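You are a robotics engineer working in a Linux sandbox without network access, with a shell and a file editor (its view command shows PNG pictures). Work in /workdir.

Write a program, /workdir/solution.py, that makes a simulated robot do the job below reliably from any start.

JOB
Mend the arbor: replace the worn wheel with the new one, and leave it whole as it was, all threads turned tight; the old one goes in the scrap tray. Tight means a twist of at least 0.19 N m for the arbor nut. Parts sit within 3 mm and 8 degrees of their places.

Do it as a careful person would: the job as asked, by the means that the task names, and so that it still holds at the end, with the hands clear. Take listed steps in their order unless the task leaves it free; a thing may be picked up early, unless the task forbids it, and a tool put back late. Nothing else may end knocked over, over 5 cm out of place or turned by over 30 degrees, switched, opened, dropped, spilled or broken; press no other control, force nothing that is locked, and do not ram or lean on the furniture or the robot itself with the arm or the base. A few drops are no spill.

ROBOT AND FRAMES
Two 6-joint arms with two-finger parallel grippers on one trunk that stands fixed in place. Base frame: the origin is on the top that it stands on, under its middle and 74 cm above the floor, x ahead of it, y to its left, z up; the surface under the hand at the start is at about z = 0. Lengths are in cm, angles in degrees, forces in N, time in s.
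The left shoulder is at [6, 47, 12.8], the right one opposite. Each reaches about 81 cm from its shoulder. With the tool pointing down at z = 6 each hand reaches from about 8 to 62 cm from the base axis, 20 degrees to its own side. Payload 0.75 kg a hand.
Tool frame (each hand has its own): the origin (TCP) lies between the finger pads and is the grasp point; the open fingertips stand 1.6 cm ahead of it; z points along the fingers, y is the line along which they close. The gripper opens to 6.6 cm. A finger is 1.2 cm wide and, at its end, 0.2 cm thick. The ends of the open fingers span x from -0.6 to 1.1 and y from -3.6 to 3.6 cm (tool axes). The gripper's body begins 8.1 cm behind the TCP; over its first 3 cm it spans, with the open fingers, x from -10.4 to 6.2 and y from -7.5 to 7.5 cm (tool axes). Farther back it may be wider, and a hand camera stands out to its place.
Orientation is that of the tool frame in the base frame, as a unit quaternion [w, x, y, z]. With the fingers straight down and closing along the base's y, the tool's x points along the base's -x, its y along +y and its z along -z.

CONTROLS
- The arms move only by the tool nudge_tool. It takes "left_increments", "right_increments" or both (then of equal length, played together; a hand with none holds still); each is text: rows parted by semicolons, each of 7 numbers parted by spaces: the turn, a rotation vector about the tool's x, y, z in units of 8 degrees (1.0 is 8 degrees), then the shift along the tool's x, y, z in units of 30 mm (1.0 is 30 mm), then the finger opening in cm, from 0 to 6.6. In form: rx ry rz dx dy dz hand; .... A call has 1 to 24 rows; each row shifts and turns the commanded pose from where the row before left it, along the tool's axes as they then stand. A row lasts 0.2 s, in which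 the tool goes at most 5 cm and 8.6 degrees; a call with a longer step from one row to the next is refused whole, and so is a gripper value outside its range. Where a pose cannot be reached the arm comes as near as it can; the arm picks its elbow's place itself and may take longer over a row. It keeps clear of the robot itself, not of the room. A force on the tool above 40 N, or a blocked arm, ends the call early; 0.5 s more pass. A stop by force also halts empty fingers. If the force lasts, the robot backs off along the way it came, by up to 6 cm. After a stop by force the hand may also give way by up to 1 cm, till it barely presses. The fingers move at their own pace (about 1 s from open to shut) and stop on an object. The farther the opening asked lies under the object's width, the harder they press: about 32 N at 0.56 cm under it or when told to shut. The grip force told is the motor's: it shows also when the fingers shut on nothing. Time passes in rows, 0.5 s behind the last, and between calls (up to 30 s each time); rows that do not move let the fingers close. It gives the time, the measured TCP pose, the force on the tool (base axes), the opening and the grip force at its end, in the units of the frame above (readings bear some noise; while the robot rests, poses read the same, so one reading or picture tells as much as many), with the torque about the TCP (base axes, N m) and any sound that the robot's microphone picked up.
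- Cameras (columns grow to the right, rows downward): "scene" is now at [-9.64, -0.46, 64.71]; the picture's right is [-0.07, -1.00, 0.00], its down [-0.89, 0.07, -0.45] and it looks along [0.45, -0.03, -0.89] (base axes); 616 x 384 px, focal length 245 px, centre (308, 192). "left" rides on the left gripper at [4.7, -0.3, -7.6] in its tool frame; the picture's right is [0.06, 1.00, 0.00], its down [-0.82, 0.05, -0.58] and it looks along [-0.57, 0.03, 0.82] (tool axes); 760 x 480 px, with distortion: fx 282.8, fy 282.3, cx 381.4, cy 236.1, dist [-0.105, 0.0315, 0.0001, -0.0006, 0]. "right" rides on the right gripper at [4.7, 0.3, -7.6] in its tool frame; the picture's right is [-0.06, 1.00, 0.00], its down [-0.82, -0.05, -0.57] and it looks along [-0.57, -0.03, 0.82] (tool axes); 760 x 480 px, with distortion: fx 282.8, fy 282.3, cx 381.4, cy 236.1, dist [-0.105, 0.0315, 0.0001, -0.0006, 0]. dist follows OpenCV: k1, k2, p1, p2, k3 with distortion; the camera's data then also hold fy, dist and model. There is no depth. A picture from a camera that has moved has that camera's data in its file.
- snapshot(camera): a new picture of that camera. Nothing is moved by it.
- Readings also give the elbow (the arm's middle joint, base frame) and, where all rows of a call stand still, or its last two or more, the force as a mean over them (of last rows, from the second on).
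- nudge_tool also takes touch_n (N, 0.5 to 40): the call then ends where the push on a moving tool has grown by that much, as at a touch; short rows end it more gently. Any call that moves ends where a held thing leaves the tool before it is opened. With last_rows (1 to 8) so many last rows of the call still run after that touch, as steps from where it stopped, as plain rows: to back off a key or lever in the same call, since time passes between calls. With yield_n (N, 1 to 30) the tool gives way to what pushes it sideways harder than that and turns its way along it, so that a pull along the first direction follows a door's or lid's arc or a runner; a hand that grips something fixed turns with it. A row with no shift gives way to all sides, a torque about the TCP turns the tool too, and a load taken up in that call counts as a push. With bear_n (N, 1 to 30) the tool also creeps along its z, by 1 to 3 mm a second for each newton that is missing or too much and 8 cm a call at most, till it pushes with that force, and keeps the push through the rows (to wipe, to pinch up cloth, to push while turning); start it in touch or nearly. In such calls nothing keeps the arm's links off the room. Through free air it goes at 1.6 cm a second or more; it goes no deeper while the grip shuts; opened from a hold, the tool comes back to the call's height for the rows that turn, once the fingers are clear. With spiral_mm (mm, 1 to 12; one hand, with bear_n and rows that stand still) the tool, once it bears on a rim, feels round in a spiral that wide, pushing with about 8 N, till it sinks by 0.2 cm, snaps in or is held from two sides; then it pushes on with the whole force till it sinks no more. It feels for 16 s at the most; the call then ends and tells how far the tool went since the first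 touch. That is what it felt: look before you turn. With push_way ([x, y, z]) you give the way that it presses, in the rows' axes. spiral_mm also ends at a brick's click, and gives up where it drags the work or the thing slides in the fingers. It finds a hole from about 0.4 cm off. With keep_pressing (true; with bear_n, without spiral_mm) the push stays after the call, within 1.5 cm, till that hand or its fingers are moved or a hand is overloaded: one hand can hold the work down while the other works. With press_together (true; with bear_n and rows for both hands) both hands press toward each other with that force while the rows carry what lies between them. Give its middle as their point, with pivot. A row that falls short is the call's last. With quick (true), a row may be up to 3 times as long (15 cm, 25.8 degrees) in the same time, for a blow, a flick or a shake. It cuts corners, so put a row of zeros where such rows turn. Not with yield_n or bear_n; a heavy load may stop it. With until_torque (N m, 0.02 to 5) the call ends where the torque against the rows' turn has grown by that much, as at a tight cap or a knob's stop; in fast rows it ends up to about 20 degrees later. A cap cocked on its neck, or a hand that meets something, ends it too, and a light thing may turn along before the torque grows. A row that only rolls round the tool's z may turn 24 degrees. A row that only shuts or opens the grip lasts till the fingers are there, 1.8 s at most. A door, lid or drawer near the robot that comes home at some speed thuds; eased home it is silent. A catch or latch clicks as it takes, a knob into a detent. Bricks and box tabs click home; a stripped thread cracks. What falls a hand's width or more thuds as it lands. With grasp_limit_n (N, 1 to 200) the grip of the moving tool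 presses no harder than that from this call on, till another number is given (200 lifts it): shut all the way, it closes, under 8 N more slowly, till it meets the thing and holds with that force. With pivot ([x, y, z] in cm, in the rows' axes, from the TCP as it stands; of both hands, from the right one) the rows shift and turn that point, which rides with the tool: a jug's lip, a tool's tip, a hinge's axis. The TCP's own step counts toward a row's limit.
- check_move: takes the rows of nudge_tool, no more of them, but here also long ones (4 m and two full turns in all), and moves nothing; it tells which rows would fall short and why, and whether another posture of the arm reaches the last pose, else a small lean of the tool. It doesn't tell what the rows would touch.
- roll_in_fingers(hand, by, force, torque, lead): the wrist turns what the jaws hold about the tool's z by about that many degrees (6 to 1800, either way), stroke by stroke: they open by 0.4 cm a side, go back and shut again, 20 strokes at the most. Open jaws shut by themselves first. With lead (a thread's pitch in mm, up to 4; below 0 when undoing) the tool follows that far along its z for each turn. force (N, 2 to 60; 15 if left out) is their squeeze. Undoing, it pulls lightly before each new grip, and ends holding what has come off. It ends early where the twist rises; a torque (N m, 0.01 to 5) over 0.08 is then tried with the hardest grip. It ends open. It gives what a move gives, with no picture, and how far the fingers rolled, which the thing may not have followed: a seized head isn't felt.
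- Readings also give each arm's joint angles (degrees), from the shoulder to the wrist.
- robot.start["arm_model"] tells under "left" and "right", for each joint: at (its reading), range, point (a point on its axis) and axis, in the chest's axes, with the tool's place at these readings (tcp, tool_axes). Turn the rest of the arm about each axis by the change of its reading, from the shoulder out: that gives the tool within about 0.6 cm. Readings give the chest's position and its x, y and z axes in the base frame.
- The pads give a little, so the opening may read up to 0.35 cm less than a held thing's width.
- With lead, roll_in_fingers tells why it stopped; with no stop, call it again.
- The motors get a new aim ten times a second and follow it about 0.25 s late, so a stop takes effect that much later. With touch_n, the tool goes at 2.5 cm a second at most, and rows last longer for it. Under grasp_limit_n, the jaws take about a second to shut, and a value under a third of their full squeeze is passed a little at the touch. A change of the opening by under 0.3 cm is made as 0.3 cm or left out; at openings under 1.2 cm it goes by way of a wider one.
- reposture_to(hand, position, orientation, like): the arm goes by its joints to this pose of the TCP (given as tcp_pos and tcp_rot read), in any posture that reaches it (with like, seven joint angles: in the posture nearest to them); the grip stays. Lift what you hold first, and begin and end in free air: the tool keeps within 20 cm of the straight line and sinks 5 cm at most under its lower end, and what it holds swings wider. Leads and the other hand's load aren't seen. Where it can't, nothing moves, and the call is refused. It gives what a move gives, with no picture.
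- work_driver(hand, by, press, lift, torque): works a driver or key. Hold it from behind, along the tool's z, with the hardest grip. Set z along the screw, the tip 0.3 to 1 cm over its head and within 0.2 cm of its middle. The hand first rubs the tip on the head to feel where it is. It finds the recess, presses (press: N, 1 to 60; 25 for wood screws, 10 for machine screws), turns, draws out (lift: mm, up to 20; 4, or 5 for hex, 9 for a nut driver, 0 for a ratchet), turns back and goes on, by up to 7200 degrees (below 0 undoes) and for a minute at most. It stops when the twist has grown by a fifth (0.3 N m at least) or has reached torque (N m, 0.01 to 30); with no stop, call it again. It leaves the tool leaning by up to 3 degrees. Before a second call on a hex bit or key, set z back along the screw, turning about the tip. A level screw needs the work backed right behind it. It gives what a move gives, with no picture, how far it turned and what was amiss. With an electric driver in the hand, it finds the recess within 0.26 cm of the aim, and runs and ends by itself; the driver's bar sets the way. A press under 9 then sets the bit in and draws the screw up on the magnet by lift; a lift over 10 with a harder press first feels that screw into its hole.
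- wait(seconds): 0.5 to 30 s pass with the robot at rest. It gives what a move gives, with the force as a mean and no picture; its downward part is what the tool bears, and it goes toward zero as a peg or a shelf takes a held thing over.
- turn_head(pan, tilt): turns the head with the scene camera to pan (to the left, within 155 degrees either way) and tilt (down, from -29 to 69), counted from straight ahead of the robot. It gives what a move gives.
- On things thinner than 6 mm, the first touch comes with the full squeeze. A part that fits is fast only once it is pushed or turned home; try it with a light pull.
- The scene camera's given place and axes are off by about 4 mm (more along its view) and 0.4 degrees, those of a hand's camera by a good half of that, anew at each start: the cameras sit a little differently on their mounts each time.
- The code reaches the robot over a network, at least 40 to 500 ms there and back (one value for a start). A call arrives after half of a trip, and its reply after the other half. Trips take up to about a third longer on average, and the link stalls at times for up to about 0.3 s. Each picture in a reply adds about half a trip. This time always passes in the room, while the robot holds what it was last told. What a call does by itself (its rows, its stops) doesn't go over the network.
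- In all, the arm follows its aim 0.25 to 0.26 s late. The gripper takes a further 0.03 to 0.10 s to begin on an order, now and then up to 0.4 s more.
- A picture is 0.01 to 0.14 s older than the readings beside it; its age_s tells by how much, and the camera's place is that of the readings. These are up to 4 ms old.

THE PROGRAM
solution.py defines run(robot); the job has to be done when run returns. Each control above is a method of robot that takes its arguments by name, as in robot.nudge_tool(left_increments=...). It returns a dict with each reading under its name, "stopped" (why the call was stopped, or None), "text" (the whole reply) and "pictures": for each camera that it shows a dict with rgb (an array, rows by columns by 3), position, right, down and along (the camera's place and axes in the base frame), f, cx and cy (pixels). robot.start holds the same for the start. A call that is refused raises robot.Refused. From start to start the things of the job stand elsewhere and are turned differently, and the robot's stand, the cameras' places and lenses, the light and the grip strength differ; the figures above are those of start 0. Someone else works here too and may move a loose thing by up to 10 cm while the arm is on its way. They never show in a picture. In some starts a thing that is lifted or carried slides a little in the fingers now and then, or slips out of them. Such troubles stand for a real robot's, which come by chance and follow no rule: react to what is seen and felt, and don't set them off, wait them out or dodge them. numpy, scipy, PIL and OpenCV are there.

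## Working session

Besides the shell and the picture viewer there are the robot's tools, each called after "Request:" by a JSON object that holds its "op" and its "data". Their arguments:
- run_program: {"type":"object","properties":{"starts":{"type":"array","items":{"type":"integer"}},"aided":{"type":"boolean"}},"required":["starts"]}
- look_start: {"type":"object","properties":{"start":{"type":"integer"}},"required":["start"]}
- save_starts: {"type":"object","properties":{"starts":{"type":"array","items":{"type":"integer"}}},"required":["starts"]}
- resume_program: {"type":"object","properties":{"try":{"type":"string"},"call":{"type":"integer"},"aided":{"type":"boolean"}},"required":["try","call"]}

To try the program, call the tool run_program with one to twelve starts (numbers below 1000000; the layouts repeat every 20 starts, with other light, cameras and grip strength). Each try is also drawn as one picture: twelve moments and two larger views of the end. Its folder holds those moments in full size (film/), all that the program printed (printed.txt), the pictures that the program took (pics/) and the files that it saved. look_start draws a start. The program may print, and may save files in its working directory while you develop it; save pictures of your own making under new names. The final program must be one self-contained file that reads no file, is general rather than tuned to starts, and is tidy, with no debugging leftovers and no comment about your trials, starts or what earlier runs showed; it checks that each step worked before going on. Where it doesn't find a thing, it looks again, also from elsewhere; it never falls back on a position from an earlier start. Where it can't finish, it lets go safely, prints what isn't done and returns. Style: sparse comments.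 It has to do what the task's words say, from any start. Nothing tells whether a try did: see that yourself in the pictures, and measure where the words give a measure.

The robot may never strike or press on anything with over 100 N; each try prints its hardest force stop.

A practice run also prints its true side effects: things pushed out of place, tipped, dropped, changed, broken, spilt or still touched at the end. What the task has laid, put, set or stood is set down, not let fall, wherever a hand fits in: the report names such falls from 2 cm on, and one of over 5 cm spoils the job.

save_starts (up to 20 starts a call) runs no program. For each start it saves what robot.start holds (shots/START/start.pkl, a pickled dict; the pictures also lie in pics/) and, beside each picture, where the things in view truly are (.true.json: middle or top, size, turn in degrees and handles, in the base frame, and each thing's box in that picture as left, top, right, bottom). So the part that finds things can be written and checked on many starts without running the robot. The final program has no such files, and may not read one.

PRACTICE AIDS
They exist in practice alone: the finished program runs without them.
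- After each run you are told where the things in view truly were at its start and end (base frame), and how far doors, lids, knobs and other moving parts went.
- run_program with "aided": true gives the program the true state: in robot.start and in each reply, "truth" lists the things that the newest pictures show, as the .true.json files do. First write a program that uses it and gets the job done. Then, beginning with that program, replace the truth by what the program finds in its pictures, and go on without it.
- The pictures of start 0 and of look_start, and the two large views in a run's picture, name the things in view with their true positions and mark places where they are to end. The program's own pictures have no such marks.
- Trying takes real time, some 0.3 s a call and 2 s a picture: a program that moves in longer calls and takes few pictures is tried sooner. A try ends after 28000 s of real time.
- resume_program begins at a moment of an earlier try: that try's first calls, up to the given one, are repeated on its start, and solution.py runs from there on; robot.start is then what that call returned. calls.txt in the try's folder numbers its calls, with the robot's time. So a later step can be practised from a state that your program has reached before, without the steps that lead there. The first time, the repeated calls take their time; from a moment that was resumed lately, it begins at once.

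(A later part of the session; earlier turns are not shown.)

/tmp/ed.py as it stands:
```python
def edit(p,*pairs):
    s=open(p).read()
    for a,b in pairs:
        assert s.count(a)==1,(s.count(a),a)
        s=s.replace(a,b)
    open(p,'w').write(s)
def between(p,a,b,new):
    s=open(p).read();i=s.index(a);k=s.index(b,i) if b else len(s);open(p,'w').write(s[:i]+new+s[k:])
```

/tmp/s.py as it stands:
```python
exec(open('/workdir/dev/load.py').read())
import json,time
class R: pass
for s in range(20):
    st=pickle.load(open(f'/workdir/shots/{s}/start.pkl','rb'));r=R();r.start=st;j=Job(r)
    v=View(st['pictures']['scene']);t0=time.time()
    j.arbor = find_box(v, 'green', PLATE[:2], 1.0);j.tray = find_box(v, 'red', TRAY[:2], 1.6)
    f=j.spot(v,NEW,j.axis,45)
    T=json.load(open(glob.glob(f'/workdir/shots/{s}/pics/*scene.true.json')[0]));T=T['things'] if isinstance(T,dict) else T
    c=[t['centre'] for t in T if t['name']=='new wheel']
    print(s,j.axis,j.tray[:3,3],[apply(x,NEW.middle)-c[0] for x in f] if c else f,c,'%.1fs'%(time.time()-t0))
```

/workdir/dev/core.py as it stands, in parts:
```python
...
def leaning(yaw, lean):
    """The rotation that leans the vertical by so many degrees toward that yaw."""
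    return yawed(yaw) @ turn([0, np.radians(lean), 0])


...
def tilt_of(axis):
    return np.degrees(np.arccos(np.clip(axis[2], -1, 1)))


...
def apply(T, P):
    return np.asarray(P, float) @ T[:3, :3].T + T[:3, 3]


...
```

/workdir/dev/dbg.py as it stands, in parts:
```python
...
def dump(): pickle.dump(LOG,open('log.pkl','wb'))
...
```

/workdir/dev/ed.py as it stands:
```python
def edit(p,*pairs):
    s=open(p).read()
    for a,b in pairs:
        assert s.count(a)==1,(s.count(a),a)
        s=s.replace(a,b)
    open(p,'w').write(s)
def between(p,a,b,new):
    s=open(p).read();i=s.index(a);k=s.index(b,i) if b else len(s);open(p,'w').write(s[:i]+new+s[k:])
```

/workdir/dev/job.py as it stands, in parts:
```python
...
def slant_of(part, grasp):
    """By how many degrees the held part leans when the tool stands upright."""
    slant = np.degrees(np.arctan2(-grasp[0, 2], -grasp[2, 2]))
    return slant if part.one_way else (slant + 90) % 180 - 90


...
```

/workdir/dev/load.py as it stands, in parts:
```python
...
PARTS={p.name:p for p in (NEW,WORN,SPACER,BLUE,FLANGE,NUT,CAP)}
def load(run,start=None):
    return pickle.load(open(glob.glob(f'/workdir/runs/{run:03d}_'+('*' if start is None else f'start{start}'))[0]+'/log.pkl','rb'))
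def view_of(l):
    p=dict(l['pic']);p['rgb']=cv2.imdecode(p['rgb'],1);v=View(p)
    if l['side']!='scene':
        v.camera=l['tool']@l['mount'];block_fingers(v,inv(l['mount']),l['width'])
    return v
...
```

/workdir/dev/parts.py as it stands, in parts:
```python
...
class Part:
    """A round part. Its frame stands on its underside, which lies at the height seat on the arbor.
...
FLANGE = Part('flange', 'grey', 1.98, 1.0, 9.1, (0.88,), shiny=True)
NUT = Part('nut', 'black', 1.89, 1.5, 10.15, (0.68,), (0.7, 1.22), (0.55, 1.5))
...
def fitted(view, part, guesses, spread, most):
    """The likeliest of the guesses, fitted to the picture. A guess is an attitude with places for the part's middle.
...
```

View /tmp/m.png

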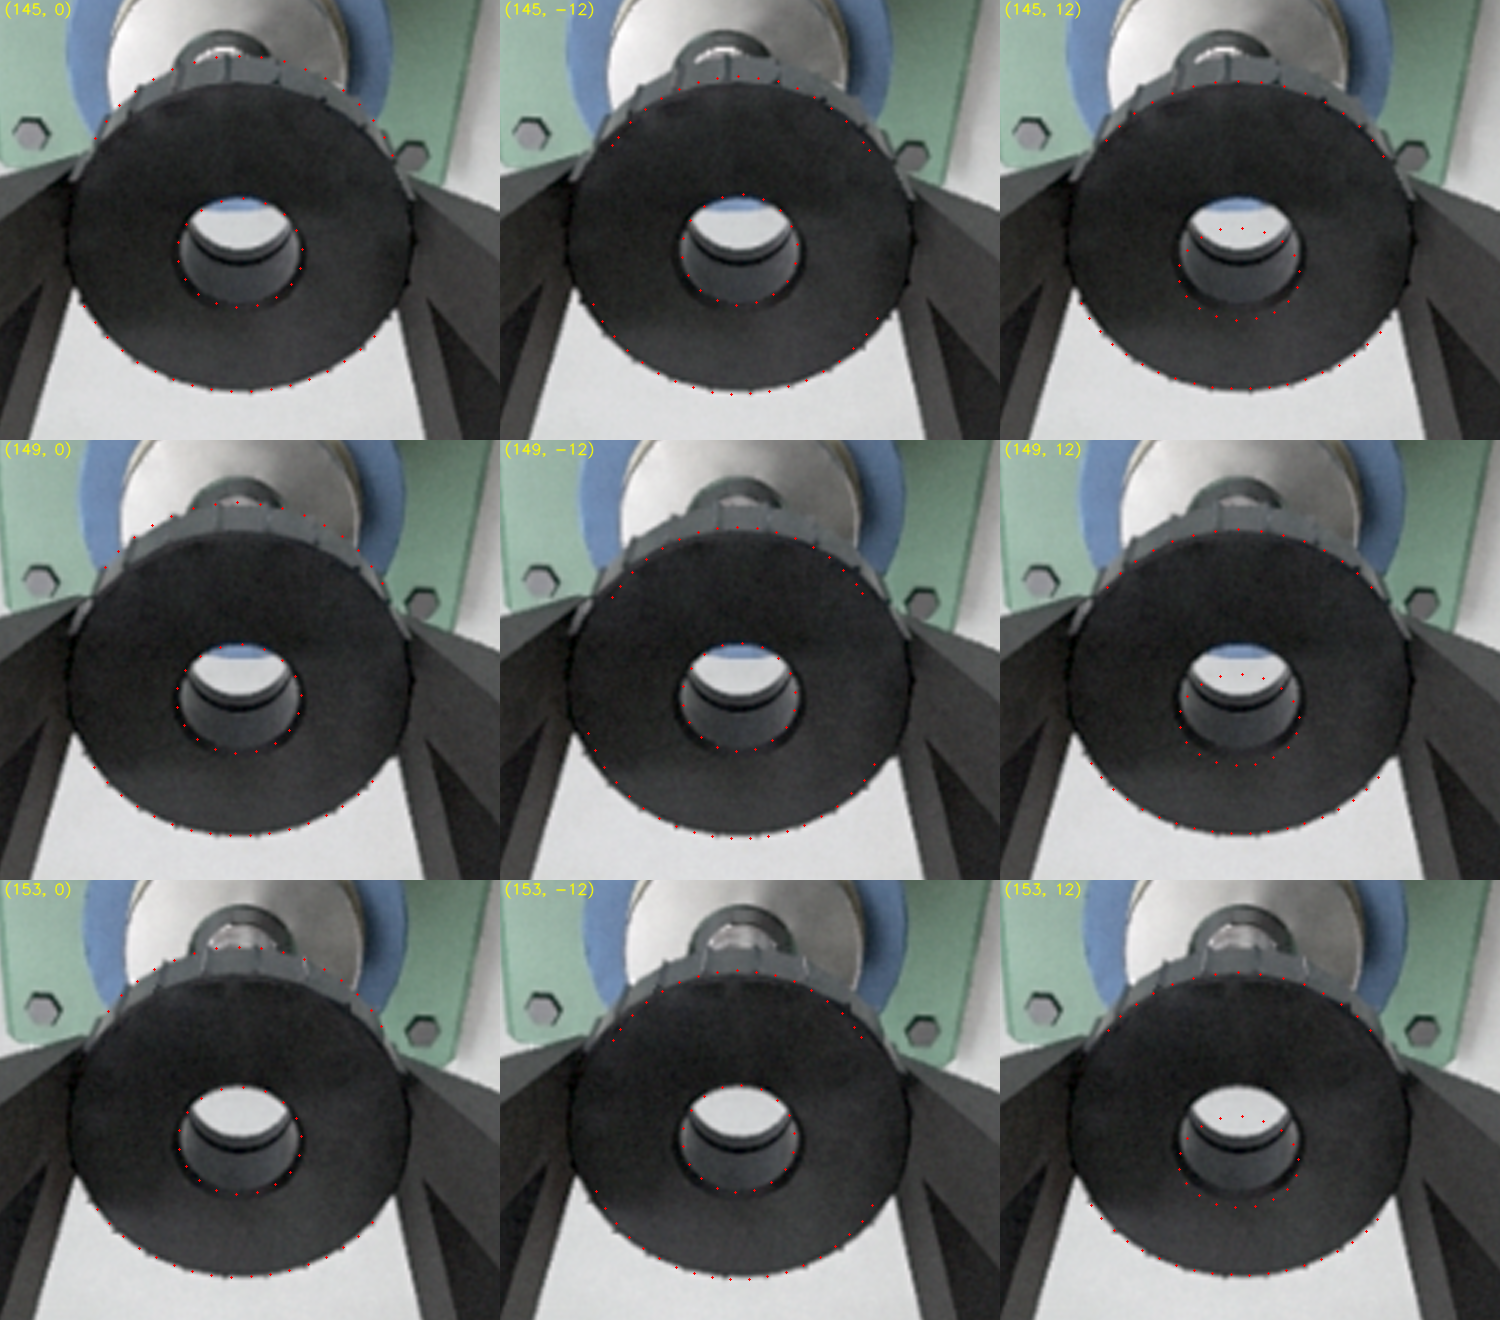

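```bash
cd /workdir && cat > /tmp/cache.py <<'E'
# collects views with truth into a light cache
exec(open('/workdir/dev/load.py').read())
NAMES={'new wheel':'new wheel','worn wheel':'worn wheel','spacer':'wheel spacer','blue wheel':'blue wheel','flange':'arbor flange','nut':'arbor nut','cap':'thread cap'}
out=[]
for d in sorted(glob.glob('/workdir/runs/02[234]_*')):
    L=pickle.load(open(d+'/log.pkl','rb'))
    for k,l in enumerate(L):
        if l['side']=='scene' or l.get('A') is None or k<6: continue
        l['id']=(d.split('/')[-1],k);out.append(l)
print(len(out));print(out[0]['truth'][:3])
pickle.dump(out,open('/tmp/all.pkl','wb'))
E
python3 /tmp/cache.py; ls -la /tmp/all.pkl; free -g | head -2
```

```text
1826
[{'name': 'new wheel', 'centre': [20.2, 21.8, 0.8], 'size': [5.8, 5.8, 1.6], 'yaw': 167.0, 'tilt': 0, 'foot_top_z': [0.0, 1.6]}, {'name': 'blue wheel', 'centre': [22.0, 5.0, 8.5], 'size': [5.8, 5.8, 1.3], 'yaw': -90.0, 'tilt': 0, 'foot_top_z': [7.8, 9.1]}, {'name': 'arbor flange', 'centre': [22.0, 5.0, 9.6], 'size': [4.0, 4.0, 1.0], 'yaw': -90.0, 'tilt': 0, 'foot_top_z': [9.1, 10.1]}]
-rw-r--r-- 1 agent agent 854202052 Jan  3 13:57 /tmp/all.pkl
               total        used        free      shared  buff/cache   available
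Mem:               3           0           1           0           2           3
```

```bash
cd /workdir && rm /tmp/all.pkl; mkdir -p /tmp/pics && cat > dev/cache.py <<'E'
# python3 dev/cache.py 'glob' : adds the views of those runs to /tmp/meta.pkl (pictures in /tmp/pics)
exec(open('/workdir/dev/load.py').read())
import os
out=pickle.load(open('/tmp/meta.pkl','rb')) if os.path.exists('/tmp/meta.pkl') else {}
for d in sorted(glob.glob('/workdir/runs/%s_*'%sys.argv[1])):
    L=pickle.load(open(d+'/log.pkl','rb'));a,b=d.split('/')[-1].split('_start')
    for k,l in enumerate(L):
        if l['side']=='scene' or l.get('A') is None or k<6: continue
        l['id']=(int(a),int(b),k);f='/tmp/pics/%d_%d_%d.png'%l['id'];l['pic']['rgb'].tofile(f);l['pic']['rgb']=f;out[l['id']]=l
print(len(out));pickle.dump(out,open('/tmp/meta.pkl','wb'))
E
python3 - <<'E'
exec(open('/workdir/dev/ed.py').read())
edit('/workdir/dev/load.py',("p['rgb']=cv2.imdecode(p['rgb'],1)","p['rgb']=cv2.imread(p['rgb']) if isinstance(p['rgb'],str) else cv2.imdecode(p['rgb'],1)"))
open('/workdir/dev/load.py','a').write('''
NAMES={'new wheel':'new wheel','worn wheel':'worn wheel','spacer':'wheel spacer','blue wheel':'blue wheel','flange':'arbor flange','nut':'arbor nut','cap':'thread cap'}
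def meta(): return pickle.load(open('/tmp/meta.pkl','rb'))
def true_of(l,part):
    c=[t for t in l['truth'] or [] if t['name']==NAMES[part.name] and 'centre' in t and not (part is FLANGE and abs(t['centre'][2]-3.9)<.05 and t['tilt']<2)]
    return c[0] if c else None
''')
E
python3 dev/cache.py '02[234]'; df -h /tmp /workdir | cat; cat > /tmp/h.py <<'E'
exec(open('/workdir/dev/load.py').read())
M=meta()
for name in PARTS:
    p=PARTS[name];r=[]
    for l in M.values():
        if l['part']==name and true_of(l,p):
            t=true_of(l,p);T=l['tool']@l['grasp'];r.append((t['tilt'],tilt_of(T[:3,2]),l['id']))
    f=lambda a:a if p.one_way else min(a,180-a)
    print(name,len(r),[(round(f(a)),round(f(b)),i) for a,b,i in r if abs(f(a)-f(b))>3])
E
python3 /tmp/h.py
```

```text
1826
Filesystem      Size  Used Avail Use% Mounted on
/dev/vda        252G  5.4G   76G   7% /
/dev/vda        252G  5.4G   76G   7% /
new wheel 29 [(1, 12, (23, 25, 41))]
worn wheel 56 []
spacer 55 []
blue wheel 58 [(1, 17, (22, 2, 58)), (8, 0, (24, 53, 66))]
flange 47 []
nut 84 [(11, 1, (23, 24, 52)), (11, 1, (24, 42, 130)), (1, 9, (24, 49, 89)), (6, 0, (24, 49, 90)), (12, 1, (24, 49, 146)), (12, 1, (24, 49, 150)), (1, 4, (24, 50, 85)), (5, 1, (24, 50, 86))]
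cap 84 [(90, 83, (24, 41, 55)), (5, 1, (24, 41, 56)), (168, 0, (24, 41, 167)), (89, 83, (24, 41, 205)), (8, 0, (24, 41, 206)), (90, 83, (24, 44, 98)), (8, 1, (24, 44, 99)), (90, 94, (24, 47, 24)), (90, 93, (24, 47, 25)), (90, 94, (24, 47, 31)), (1, 6, (24, 47, 32)), (88, 83, (24, 49, 76)), (4, 1, (24, 49, 77))]
```

```bash
cd /workdir && cat > /tmp/h.py <<'E'
exec(open('/workdir/dev/load.py').read())
M=meta();V=[]
for l in M.values():
    t=true_of(l,NUT)
    if l['part']=='nut' and t and abs(slant_of(NUT,l['grasp']))<2 and l['tag'].startswith(('slide_on','set_down')):
        v=view_of(l);v.camera=l['mount'];V.append((v,l['grasp']))
V=V[::4];print(len(V))
def held(part,by,v,expected):
    middles = apply(expected, part.middle) + np.mgrid[-1.0:1.01:0.07, 0:0.1:0.1, -.8:.81:0.1].reshape(3, -1).T
    r=list(fitted(v, part, [(leaning(0, by) @ expected[:3, :3], middles)], lambda T: [0.3, 0.1, 0.3, 0.5, 2, 0.01], 1))
    return (r[0][0],*r[0][1][[0,2],3]) if r else (0,np.nan,np.nan)
for r,lo,hi,h in [(1.89,.55,1.5,.68),(1.85,.55,1.5,.68),(1.82,.55,1.5,.68),(1.79,.55,1.5,.68),(1.82,.45,1.5,.68),(1.82,.65,1.5,.68),(1.82,.55,1.5,.62),(1.82,.55,1.5,.74),(1.82,.55,1.4,.68)]:
    p=Part('nut','black',r,1.5,10.15,(h,),(.7,1.22),(lo,hi))
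    a=np.array([[held(p,by,v,g) for by in (0,-12,12)] for v,g in V])
    print(r,lo,hi,h,'marks',a[:,:,0].mean(0),'worst lead %.2f'%(a[:,0,0]-a[:,1:,0].max(1)).min(),'x,z',np.nanmean(a[:,0,1:],0),np.nanstd(a[:,0,1:],0))
E
python3 /tmp/h.py
```

```text
13
1.89 0.55 1.5 0.68 marks [1.33 1.29 1.03] worst lead -0.35 x,z [0.29 1.88] [0.09 0.16]
1.85 0.55 1.5 0.68 marks [1.31 1.27 1.03] worst lead -0.40 x,z [0.39 1.71] [0.09 0.16]
1.82 0.55 1.5 0.68 marks [1.3  1.25 1.02] worst lead -0.40 x,z [0.46 1.58] [0.09 0.16]
1.79 0.55 1.5 0.68 marks [1.3  1.21 0.98] worst lead -0.37 x,z [0.54 1.45] [0.09 0.15]
1.82 0.45 1.5 0.68 marks [1.28 1.23 1.01] worst lead -0.41 x,z [0.42 1.63] [0.09 0.15]
1.82 0.65 1.5 0.68 marks [1.31 1.27 1.03] worst lead -0.40 x,z [0.51 1.53] [0.09 0.15]
1.82 0.55 1.5 0.62 marks [1.38 1.26 1.04] worst lead -0.26 x,z [0.43 1.62] [0.09 0.14]
1.82 0.55 1.5 0.74 marks [1.34 1.17 1.04] worst lead -0.09 x,z [0.35 1.72] [0.23 0.29]
1.82 0.55 1.4 0.68 marks [1.33 1.22 0.91] worst lead -0.21 x,z [0.49 1.45] [0.09 0.15]
```

```bash
cd /workdir && wc -l dev/*.py && cat dev/core.py
```

```text
    46 dev/base.py
    10 dev/cache.py
    18 dev/cam.py
   545 dev/core.py
    84 dev/dbg.py
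    24 dev/ds.py
    31 dev/e1.py
    34 dev/e2.py
     8 dev/ed.py
    21 dev/find.py
    21 dev/fing.py
   732 dev/job.py
    35 dev/load.py
    18 dev/mont.py
   165 dev/parts.py
    13 dev/plot.py
    65 dev/t1.py
    43 dev/t2.py
    35 dev/t3.py
    19 dev/t4.py
    29 dev/t5.py
    18 dev/t6.py
     8 dev/t7.py
    70 dev/t8.py
    70 dev/t8b.py
    53 dev/vis0.py
    34 dev/x.py
    34 dev/x_drop.py
    13 dev/x_full.py
  2296 total
from functools import partial

import numpy as np
import cv2
from scipy.ndimage import maximum_filter1d
from scipy.optimize import least_squares
from scipy.spatial.transform import Rotation

UP = np.array([0.0, 0.0, 1.0])
DOWN = np.diag([-1.0, 1.0, -1.0])
OPEN = 6.6
TIP = 1.6
PAD = np.array([0.3, 0.0, 0.0])
FINGER_EDGES = (((-0.223, 0.026, 1.25), (-1.377, 0.343, -1.95), 24, (-1, 0, 0)),
                ((0.953, 0.295, 1.25), (1.588, 1.755, -2.0), 24, (1, 0, 0)),
                ((0.15, 0, TIP), (0.8, 0, TIP), 12, (0, 0, 1)))

PLATE = (5.51, 6.51, 1.45)
BOLTS = [(4.355 * a, 5.355 * b) for a in (-1, 1) for b in (-1, 1)]
SHOULDER, SHAFT_TOP = 9.9, 13.0
TRAY, TRAY_FLOOR = (6, 7, 2.8), 0.4


class Trouble(Exception):
    """The job can't go on."""


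class Miss(Trouble):
    """A step has failed and can be tried again."""


# ---------------------------------------------------------------- geometry

def unit(v):
    return v / (np.linalg.norm(v, axis=-1, keepdims=True) + 1e-12)


def turn(vec):
    return cv2.Rodrigues(np.asarray(vec, float))[0]


def turn_of(R):
    return Rotation.from_matrix(R).as_rotvec()


def yawed(degrees):
    return turn(np.radians(degrees) * UP)


def pose(R, p):
    T = np.eye(4)
    T[:3, :3], T[:3, 3] = R, p
    return T


def leaning(yaw, lean):
    """The rotation that leans the vertical by so many degrees toward that yaw."""
    return yawed(yaw) @ turn([0, np.radians(lean), 0])


def bearing(v):
    return np.degrees(np.arctan2(v[1], v[0]))


def tilt_of(axis):
    return np.degrees(np.arccos(np.clip(axis[2], -1, 1)))


def over(place, z, yaw=0, lean=0):
    """The tool's pose with the fingers down and the middle of their pads over the place."""
    return pose(leaning(yaw, lean) @ DOWN, (place[0], place[1], z)) @ shift(*-PAD)


def yaw_of(T):
    return np.degrees(np.arctan2(-T[0, 1], T[1, 1]))


def shift(x, y, z):
    return pose(np.eye(3), (x, y, z))


def lifted(T, by):
    return shift(0, 0, by) @ T


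def inv(T):
    return pose(T[:3, :3].T, -T[:3, :3].T @ T[:3, 3])


def apply(T, P):
    return np.asarray(P, float) @ T[:3, :3].T + T[:3, 3]


def twist(x, centre):
    R = turn(x[3:6])
    return pose(R, centre - R @ centre + x[:3])


def gap(A, B):
    """Shift and rotation vector that lead from pose B to pose A."""
    return np.r_[A[:3, 3] - B[:3, 3], turn_of(A[:3, :3] @ B[:3, :3].T)]


def between(A, B, t):
    """A pose of the tool on its way from A to B, on which its yaw doesn't pass through 180 degrees."""
    a, b = yaw_of(A), yaw_of(B)
    Ra, Rb = yawed(-a) @ A[:3, :3], yawed(-b) @ B[:3, :3]
    return pose(yawed(a + t * (b - a)) @ turn(t * turn_of(Rb @ Ra.T)) @ Ra, A[:3, 3] + t * (B[:3, 3] - A[:3, 3]))


def compass(n):
    a = np.linspace(0, 2 * np.pi, n, endpoint=False)
    return np.c_[np.cos(a), np.sin(a), 0 * a]


def square_up(M):
    u, _, v = np.linalg.svd(np.asarray(M, float))
    return u @ v


# ---------------------------------------------------------------- pictures

def sample(image, uv):
    flat = uv.reshape(len(uv), -1, 2).astype(np.float32)
    out = cv2.remap(image, flat[..., 0], flat[..., 1], cv2.INTER_LINEAR, borderMode=cv2.BORDER_REPLICATE)
    return out.reshape(uv.shape[:-1] + image.shape[2:])


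class View:
    """A white-balanced picture with its lens and its camera's pose."""

    def __init__(self, pic):
        rgb = np.asarray(pic['rgb'], np.float32)
        self.size = np.array(rgb.shape[1::-1])
        self.f = np.array([pic['f'], pic.get('fy', pic['f'])])
        self.c = np.array([pic['cx'], pic['cy']])
        self.dist = np.array(pic.get('dist', np.zeros(5)), float)
        self.given = pose(square_up(np.array([pic['right'], pic['down'], pic['along']]).T), pic['position'])
        self.camera = self.given
        px = cv2.blur(rgb, (5, 5))[:len(rgb) * 2 // 3:4, ::4].reshape(-1, 3)
        px = px[px.min(1) >= np.percentile(px.min(1), 55)]
        self.rgb = rgb / np.maximum(np.median(px, 0), 1)
        self.glare = (rgb.max(2) > 245) & (self.rgb.min(2) > 0.85)
        self.blocked = np.zeros(rgb.shape[:2], np.uint8)
        self.maps = {}

    def project(self, Q):
        z = np.maximum(Q[..., 2], 1e-2)
        x, y = np.clip(Q[..., 0] / z, -4, 4), np.clip(Q[..., 1] / z, -4, 4)
        k1, k2, p1, p2, k3 = self.dist
        r2 = x * x + y * y
        k = 1 + r2 * (k1 + r2 * (k2 + r2 * k3))
        return self.c + self.f * np.stack([x * k + 2 * p1 * x * y + p2 * (r2 + 2 * x * x),
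                                           y * k + 2 * p2 * x * y + p1 * (r2 + 2 * y * y)], -1)

    def pixel(self, P):
        return self.project(apply(inv(self.camera), P))

    def free(self, uv):
        inside = ((uv > 3) & (uv < self.size - 4)).all(-1)
        at = np.clip(np.rint(uv), 0, self.size - 1).astype(int)
        return inside & (self.blocked[at[..., 1], at[..., 0]] == 0)

    def block(self, Q, margin):
        """Marks what a convex thing, given in the camera's axes, hides."""
        hull = cv2.convexHull(np.int32(self.project(Q)))
        cv2.fillConvexPoly(self.blocked, hull, 1)
        cv2.polylines(self.blocked, [hull], True, 1, 2 * margin)

    def edge_field(self):
        """Per pixel, the direction of an edge as a vector of twice its angle, up to 1 long."""
        if 'edges' not in self.maps:
            soft = cv2.GaussianBlur(np.sqrt(self.rgb + 0.02), (0, 0), 1.3)
            dv, du = np.gradient(soft, axis=(0, 1))
            field = np.dstack([(du * du - dv * dv).sum(2), (2 * du * dv).sum(2)])
            field /= np.linalg.norm(field, axis=2, keepdims=True) + 0.012 ** 2
            self.maps['edges'] = cv2.GaussianBlur(field, (0, 0), 0.8)
        return self.maps['edges']

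    def colour(self, name):
        """Per pixel, from 0 to 1, how much it has that colour."""
        if name not in self.maps:
            soft = cv2.GaussianBlur(self.rgb, (0, 0), 0.9)
            total = soft.sum(2)
            r, g, b = np.moveaxis(soft, 2, 0) / (total + 0.1)
            value = {
                'green': lambda: (g - np.maximum(r, b)) / 0.05,
                'bolt': lambda: 1 - (g - np.maximum(r, b)) / 0.05,
                'blue': lambda: np.minimum((b - r - 0.05) / 0.1, (b - g - 0.01) / 0.05),
                'yellow': lambda: np.minimum(r - b - 0.08, (g - b - 0.06) * 2) / 0.15,
                'red': lambda: (r - g - 0.04) / 0.1,
                'pink': lambda: np.minimum(r - g - 0.07, (b - g + 0.005) * 3) / 0.05,
                'maroon': lambda: np.minimum(np.minimum(r - g - 0.015, 0.13 - r + g), (b - g + 0.01) * 1.5) / 0.02,
                'grey': lambda: (0.09 - np.ptp([r, g, b], axis=0)) / 0.04,
                'black': lambda: np.minimum(self.colour('grey'), (2.6 - total) / 0.6),
                'dark': lambda: 1.25 - total / 2.2,
            }[name]()
            self.maps[name] = np.clip(value, 0, 1).astype(np.float32)
        return self.maps[name]


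class Drum:
    """An upright cylinder of a model. Without a colour it only hides others.

    A shiny one, seen from above, mirrors what it stands on, so that only its top face shows."""

    def __init__(self, colour, radius, low, high, at=(0, 0), shiny=False):
        self.colour, self.radius, self.low, self.high, self.shiny = colour, radius, low, high, shiny
        self.at = np.array([at[0], at[1], 0.0])

    def corners(self):
        ring = self.at + self.radius * compass(24)
        return np.vstack([ring + self.low * UP, ring + self.high * UP])

    def outline(self, eye):
        """Points of the outline seen from eye, with tangents and outward directions."""
        out = compass(int(np.clip(self.radius * 26, 12, 60)))
        along = np.cross(UP, out)
        e = (eye - self.at) * [1, 1, 0]
        facing = (out @ e > self.radius) & ~(self.shiny & (abs(unit(eye - self.high * UP)[2]) > 0.7))
        pieces = []
        for z, sign in ((self.high, 1), (self.low, -1)):
            m = facing != (sign * (eye[2] - z) > 0)
            pieces.append((self.at + self.radius * out[m] + z * UP, along[m], out[m] + sign * 0.3 * UP))
        n = int((self.high - self.low) * np.linalg.norm(e) / np.linalg.norm(eye - self.high * UP) / 0.2)
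        if n and np.linalg.norm(e) > 1.05 * self.radius:
            z = self.low + (np.arange(n) + 0.5) / n * (self.high - self.low)
            for sign in (-1, 1):
                side = turn(sign * np.arccos(self.radius / np.linalg.norm(e)) * UP) @ unit(e)
                pieces.append((self.at + self.radius * side + z[:, None] * UP, np.tile(UP, (n, 1)), np.tile(side, (n, 1))))
        return [np.vstack(c) for c in zip(*pieces)]

    def hides(self, P, eye):
        d = P - eye
        dz = np.where(abs(d[:, 2]) < 1e-6, 1e-6, d[:, 2])
        lo, hi = np.clip(np.sort([(self.low - eye[2]) / dz, (self.high - eye[2]) / dz], 0), 0, 0.99)
        e = (self.at - eye)[:2]
        t = np.clip(d[:, :2] @ e / ((d[:, :2] ** 2).sum(1) + 1e-9), lo, hi)
        return (hi > lo) & (np.linalg.norm(t[:, None] * d[:, :2] - e, axis=1) < self.radius + 0.12)


class Circle(Drum):
    """An edge on a face that looks up (1) or down (-1)."""

    def __init__(self, radius, z, face=1):
        super().__init__('steel', radius, z, z)
        self.face = face

    def outline(self, eye):
        out = compass(int(np.clip(self.radius * 26, 18, 50)) * (self.face * unit(eye - self.high * UP)[2] > 0.25))
        return self.radius * out + self.high * UP, np.cross(UP, out), out

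    def hides(self, P, eye):
        return np.zeros(len(P), bool)


class Slab:
    """A box that stands on the origin of a model."""

    def __init__(self, colour, half_x, half_y, height):
        self.colour, self.half, self.height = colour, (half_x, half_y), height

    def outline(self, eye):
        pieces = []
        for axis in (0, 1):
            along = np.eye(3)[1 - axis]
            s = np.arange(0.8 - self.half[1 - axis], self.half[1 - axis] - 0.7, 0.35)
            for out in (np.eye(3)[axis], -np.eye(3)[axis]):
                z = 0 if eye @ out > self.half[axis] else self.height
                pieces.append((self.half[axis] * out + s[:, None] * along + z * UP,
                               np.tile(along, (len(s), 1)), np.tile(out, (len(s), 1))))
        return [np.vstack(c) for c in zip(*pieces)]

    def hides(self, P, eye):
        return np.zeros(len(P), bool)


def contour(view, T, model):
    """The model's visible outline: colours, points, pixels and outward normals. T leads from model to camera."""
    eye = inv(T)[:3, 3]
    pieces = []
    for solid in model:
        if solid.colour:
            P, along, out = solid.outline(eye)
            seen = np.ones(len(P), bool)
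            for other in model:
                if other is not solid:
                    seen &= ~other.hides(P, eye)
            pieces.append((np.full(seen.sum(), solid.colour, object), P[seen], along[seen], out[seen]))
    names, P, along, out = [np.concatenate(c) for c in zip(*pieces)]
    uv = view.project(apply(T, P))
    normal = unit(view.project(apply(T, P + 0.01 * along)) - uv)[:, ::-1] * [1, -1]
    normal *= np.sign(((view.project(apply(T, P + 0.01 * out)) - uv) * normal).sum(1))[:, None]
    seen = view.free(uv) & (apply(T, P)[:, 2] > 1)
    return names[seen], P[seen], uv[seen], normal[seen]


def find_edges(view, names, uv, normal, reach):
    """How far along each normal the edge lies; NaN where there is none."""
    s = np.arange(-reach - 1, reach + 1.01, 0.25)
    grid = (uv[:, None, None] + s[:, None, None] * normal[:, None, None]
            + np.linspace(-1.5, 1.5, 4)[:, None] * (normal[:, ::-1] * [1, -1])[:, None, None])
    profile = sample(view.rgb, grid).mean(2)
    score = np.linalg.norm(profile[:, :-8] - profile[:, 8:], axis=2) / 0.05
    s = s[4:-4]
    if reach > 2.5:
        for name in set(names) - {'steel'}:
            profile = sample(view.colour(name), grid[names == name]).mean(2)
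            score[names == name] = (profile[:, :-8] - profile[:, 8:]) / 0.08
        score = score * np.exp(-0.35 * (s / reach) ** 2)
    best = score.argmax(1)
    return np.where((score.max(1) > 1) & (best > 0) & (best < len(s) - 1), s[best], np.nan)


def fit_model(view, T, model, centre, spread, reaches, edges=contour):
    """Moves the model, by about spread (cm, degrees) around centre, onto the picture's edges.

    Gives the new transform, the share of the outline that lies on an edge, and the number of such points."""
    spread = np.r_[spread[:3], np.radians(spread[3:])]
    x, start, hits = np.zeros(6), T, np.zeros(0, bool)
    for reach in reaches:
        names, P, uv, normal = edges(view, T, model)
        if len(P) < 8:
            return start, 0.0, 0
        d = find_edges(view, names, uv, normal, reach)
        ok = np.isfinite(d)
        aim = uv[ok] + d[ok, None] * normal[ok]

        def miss(y):
            return ((view.project(apply(start @ twist(y, centre), P[ok])) - aim) * normal[ok]).sum(1)

        scale = max(0.6, reach / 4)
        for _ in range(4):
            r = miss(x)
            J = np.array([miss(x + e) - r for e in 1e-4 * np.eye(6)]).T / 1e-4
            w = 0.25 / (1 + (r / scale) ** 2) / scale ** 2
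            x = x - np.linalg.solve(J.T @ (w[:, None] * J) + np.diag(spread ** -2), J.T @ (w * r) + x / spread ** 2)
        T = start @ twist(x, centre)
        hits = np.zeros(len(P), bool)
        hits[ok] = abs(miss(x)) < 1.0
    return T, hits.mean(), hits.sum()


def best_shift(view, T, model, reach, edges=contour):
    """The shift in the picture that best lays the model's outline on its colours."""
    names, _, uv, normal = edges(view, T, model)
    steps = np.arange(-reach, reach + 1, 2.0)
    shifts = np.stack(np.meshgrid(steps, steps), -1).reshape(-1, 1, 2)
    score = np.zeros(len(shifts))
    for name in set(names) - {'bolt', 'steel'}:
        m = names == name
        for depth in (2.5, 6):
            score += (sample(view.colour(name), uv[m] - depth * normal[m] + shifts)
                      - sample(view.colour(name), uv[m] + depth * normal[m] + shifts)).sum(1)
    return shifts[score.argmax(), 0]


def finger_edges(view, T, opening):
    """The fingers' outline, in the form that contour gives. T leads from tool to camera."""
    P, along, out = [], [], []
    for side in (-1, 1):
        for a, b, n, o in FINGER_EDGES:
            a, b = (np.array([a, b]) + [0, opening / 2, 0]) * [1, side, 1]
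            P.append(np.linspace(a, b, n))
            along.append(np.tile(b - a, (n, 1)))
            out.append(np.tile(o, (n, 1)))
    P, along, out = np.vstack(P), np.vstack(along), np.vstack(out)
    uv = view.project(apply(T, P))
    normal = unit(view.project(apply(T, P + 0.01 * along)) - uv)[:, ::-1] * [1, -1]
    normal *= np.sign(((view.project(apply(T, P + 0.01 * out)) - uv) * normal).sum(1))[:, None]
    return np.full(len(P), 'dark', object), P, uv, normal


def block_fingers(view, T, opening):
    for side in (-1, 1):
        face = [(-0.1, 0, TIP), (0.9, 0, TIP), (0.9, 0.2, TIP), (-2.6, 0.6, -5.5), (2.2, 3.2, -5.5), (1.6, 9, -5.5), (-2, 9, -5.5)]
        view.block(apply(T, (np.array(face) + [0, opening / 2, 0]) * [1, side, 1]), 4)


# ---------------------------------------------------------------- an arm

class Hand:
    """One arm. Poses are the tool's true ones: the readings, corrected by what its camera has shown."""

    PLAY = np.radians([0.18, 0.55, 0.42, 0.25, 0.25, 0.2])

    def __init__(self, robot, side):
        self.robot, self.side = robot, side
        start = robot.start
        model = start['arm_model'][side]
        chest = pose(square_up(np.array(start['chest axes']).T), start['chest position'])
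        self.joints = [i for i, a in enumerate(model['axis']) if np.any(a)]
        self.points = apply(chest, model['point'])[self.joints]
        self.axes = unit(np.array(model['axis'], float)[self.joints]) @ chest[:3, :3].T
        self.home_q = np.radians(model['at'])[self.joints]
        self.range = np.radians(model['range'])[self.joints]
        self.home = chest @ pose(square_up(np.array(model['tool_axes']).T), model['tcp'])
        self.slack = np.zeros(6)
        self.snapped = False
        self.take(start)
        self.opening = min(self.width, OPEN)
        self.given_mount = inv(self.chain(self.q)[0]) @ View(start['pictures'][side]).given
        self.mount = self.given_mount
        self.errors = np.zeros(11)
        self.local = np.zeros(6)
        self.sightings = []

    def chain(self, q):
        T, columns = np.eye(4), []
        for angle, point, axis in zip(q - self.home_q, self.points, self.axes):
            columns.append((apply(T, point), T[:3, :3] @ axis))
            T = T @ twist(np.r_[0, 0, 0, axis * angle], point)
        T = T @ self.home
        points, axes = map(np.array, zip(*columns))
        return T, np.vstack([np.cross(axes, T[:3, 3] - points).T, axes.T])

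    def modelled(self, q, errors):
        """Errors: the joints' offsets, a shift of the base, and the sag of shoulder and elbow with the reach."""
        reach = (np.linalg.norm((self.chain(q)[0][:3, 3] - self.points[0])[:2]) - 40) / 20
        T, J = self.chain(q + errors[:6] + reach * np.r_[0, errors[9:], 0, 0, 0])
        return shift(*errors[6:9]) @ T, J

    def true_at(self, q):
        T, J = self.modelled(q, self.errors)
        return pose(turn(self.local[3:]) @ T[:3, :3], T[:3, 3] + self.local[:3]), J

    @staticmethod
    def solve(forward, T, q):
        weight = np.array([1, 1, 1, 20, 20, 20])
        for _ in range(30):
            now, J = forward(q)
            miss, J = gap(T, now) * weight, J * weight[:, None]
            if abs(miss).max() < 0.003:
                return q, True
            step = np.linalg.solve(J.T @ J + 0.05 * np.eye(6), J.T @ miss)
            q = q + step / max(1, abs(step).max() / 0.3)
        return q, False

    def reaches(self, T):
        q, ok = self.solve(self.true_at, T, self.home_q)
        return ok and (q > self.range[:, 0] + [0.1, 0.1, 0.3, 0.1, 0.1, 0.1]).all() and (q < self.range[:, 1] - 0.1).all()

    def take(self, reply):
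        self.reply = reply
        w, x, y, z = reply[self.side + '_tcp_rot']
        read = pose(Rotation.from_quat([x, y, z, w]).as_matrix(), reply[self.side + '_tcp_pos'])
        self.q = self.solve(self.chain, read, np.radians(reply[self.side + '_joint angles'])[self.joints])[0]
        self.width = reply[self.side + '_width']
        self.force = np.array(reply[self.side + '_contact_force'])
        self.snapped |= 'heard: snap' in reply['text']

    @property
    def tool(self):
        return self.true_at(self.q)[0]

    def look(self):
        view = View(self.robot.snapshot(camera=self.side)['pictures'][self.side])
        view.camera = self.tool @ self.mount
        block_fingers(view, inv(self.mount), self.width)
        return view

    def find_mount(self, view):
        """Finds where the camera really sits, from the open fingers in its picture. Tells whether that worked."""
        T = inv(self.given_mount)
        du, dv = best_shift(view, T, self.width, 16, finger_edges)
        T = shift(du * 10 / view.f[0], dv * 10 / view.f[1], 0) @ T
        T, share, _ = fit_model(view, T, self.width, self.given_mount[:3, 3], [0.6, 0.6, 0.6, 0.1, 0.1, 0.1],
                                (14, 10, 7, 5, 3, 2, 2), finger_edges)
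        if share > 0.6:
            self.mount = inv(T)
        return share > 0.6

    def sighted(self, camera, learn):
        """Takes in the camera's true pose as a picture has shown it."""
        if learn:
            self.sightings.append((self.q, camera))
            spread = np.r_[np.radians([3, 3, 3, 5, 5, 4]), 0.5, 0.5, 0.4, np.radians([0.5, 0.5])]
            noise = np.r_[[0.05] * 3, np.radians([0.15] * 3)]
            self.errors = spread * least_squares(lambda x: np.r_[np.concatenate(
                [gap(c @ inv(self.mount), self.modelled(q, x * spread)[0]) / noise for q, c in self.sightings]), x],
                self.errors / spread, max_nfev=6).x
        self.local = gap(camera @ inv(self.mount), self.modelled(self.q, self.errors)[0])

    def send(self, rows, **options):
        text = '; '.join(' '.join('%.4f' % v for v in row) for row in rows)
        self.take(self.robot.nudge_tool(**{self.side + '_increments': text}, **options))
        return self.reply['stopped']

    def follow(self, poses, **options):
        """One row for each pose. Every joint is led ahead by its play, so that friction doesn't hold it back."""
        poses = list(poses)
        while poses:
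            q, slack, rows = self.q, self.slack, []
            before = self.chain(q + slack)[0]
            while poses and len(rows) < 24:
                after, ok = self.solve(self.true_at, poses[0], q)
                if not ok:
                    raise Trouble('a place is out of reach')
                lead = np.clip(slack + 12 * (after - q), -self.PLAY, self.PLAY)
                aim = self.chain(after + lead)[0]
                step = inv(before) @ aim
                row = np.r_[np.degrees(turn_of(step[:3, :3])) / 8, step[:3, 3] / 3, self.opening]
                if np.linalg.norm(row[:3]) > 1.06 or np.linalg.norm(row[3:6]) > 1.6:
                    poses.insert(0, between(self.true_at(q)[0], poses[0], 0.5))
                    continue
                q, slack, before = after, lead, aim
                rows.append(row)
                poses.pop(0)
            stopped = self.send(rows, **options)
            self.slack = np.zeros(6) if stopped else np.clip(q + slack - self.q, -self.PLAY, self.PLAY)
            if stopped:
                return stopped
        return None

    @staticmethod
    def way(*targets, at, step):
        poses = []
        for T in targets:
            angle = max(np.degrees(np.linalg.norm(gap(T, at)[3:])), abs(yaw_of(T) - yaw_of(at)))
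            n = int(max(np.linalg.norm(gap(T, at)[:3]) / step, angle / 7)) + 1
            poses += [between(at, T, i / n) for i in range(1, n + 1)]
            at = T
        return poses

    def move(self, *targets, step=2.5, **options):
        return self.follow(self.way(*targets, at=self.tool, step=step), **options)

    def settle(self, T, within=0.06, tries=5):
        for _ in range(tries):
            d = gap(T, self.tool)
            if np.linalg.norm(d[:2]) < within and abs(d[2]) < 2 * within and np.linalg.norm(d[3:5]) < 0.1 * within:
                return True
            self.move(T)
        return False

    def grip(self, opening, **options):
        self.opening = opening
        return self.send([[0, 0, 0, 0, 0, 0, opening]], **options)

    def roll(self, yaw, step=22, rest=0, **options):
        """Turns the upright tool about the middle of the pads to that yaw."""
        by = yaw_of(self.tool) - yaw
        n = min(int(abs(by) / step) + 1, 24 - rest)
        rows = [[0, 0, by / n / 8, 0, 0, 0, self.opening]] * n + [[0, 0, 0, 0, 0, 0, self.opening]] * rest
        return self.send(rows, pivot=PAD.tolist(), **options)
```

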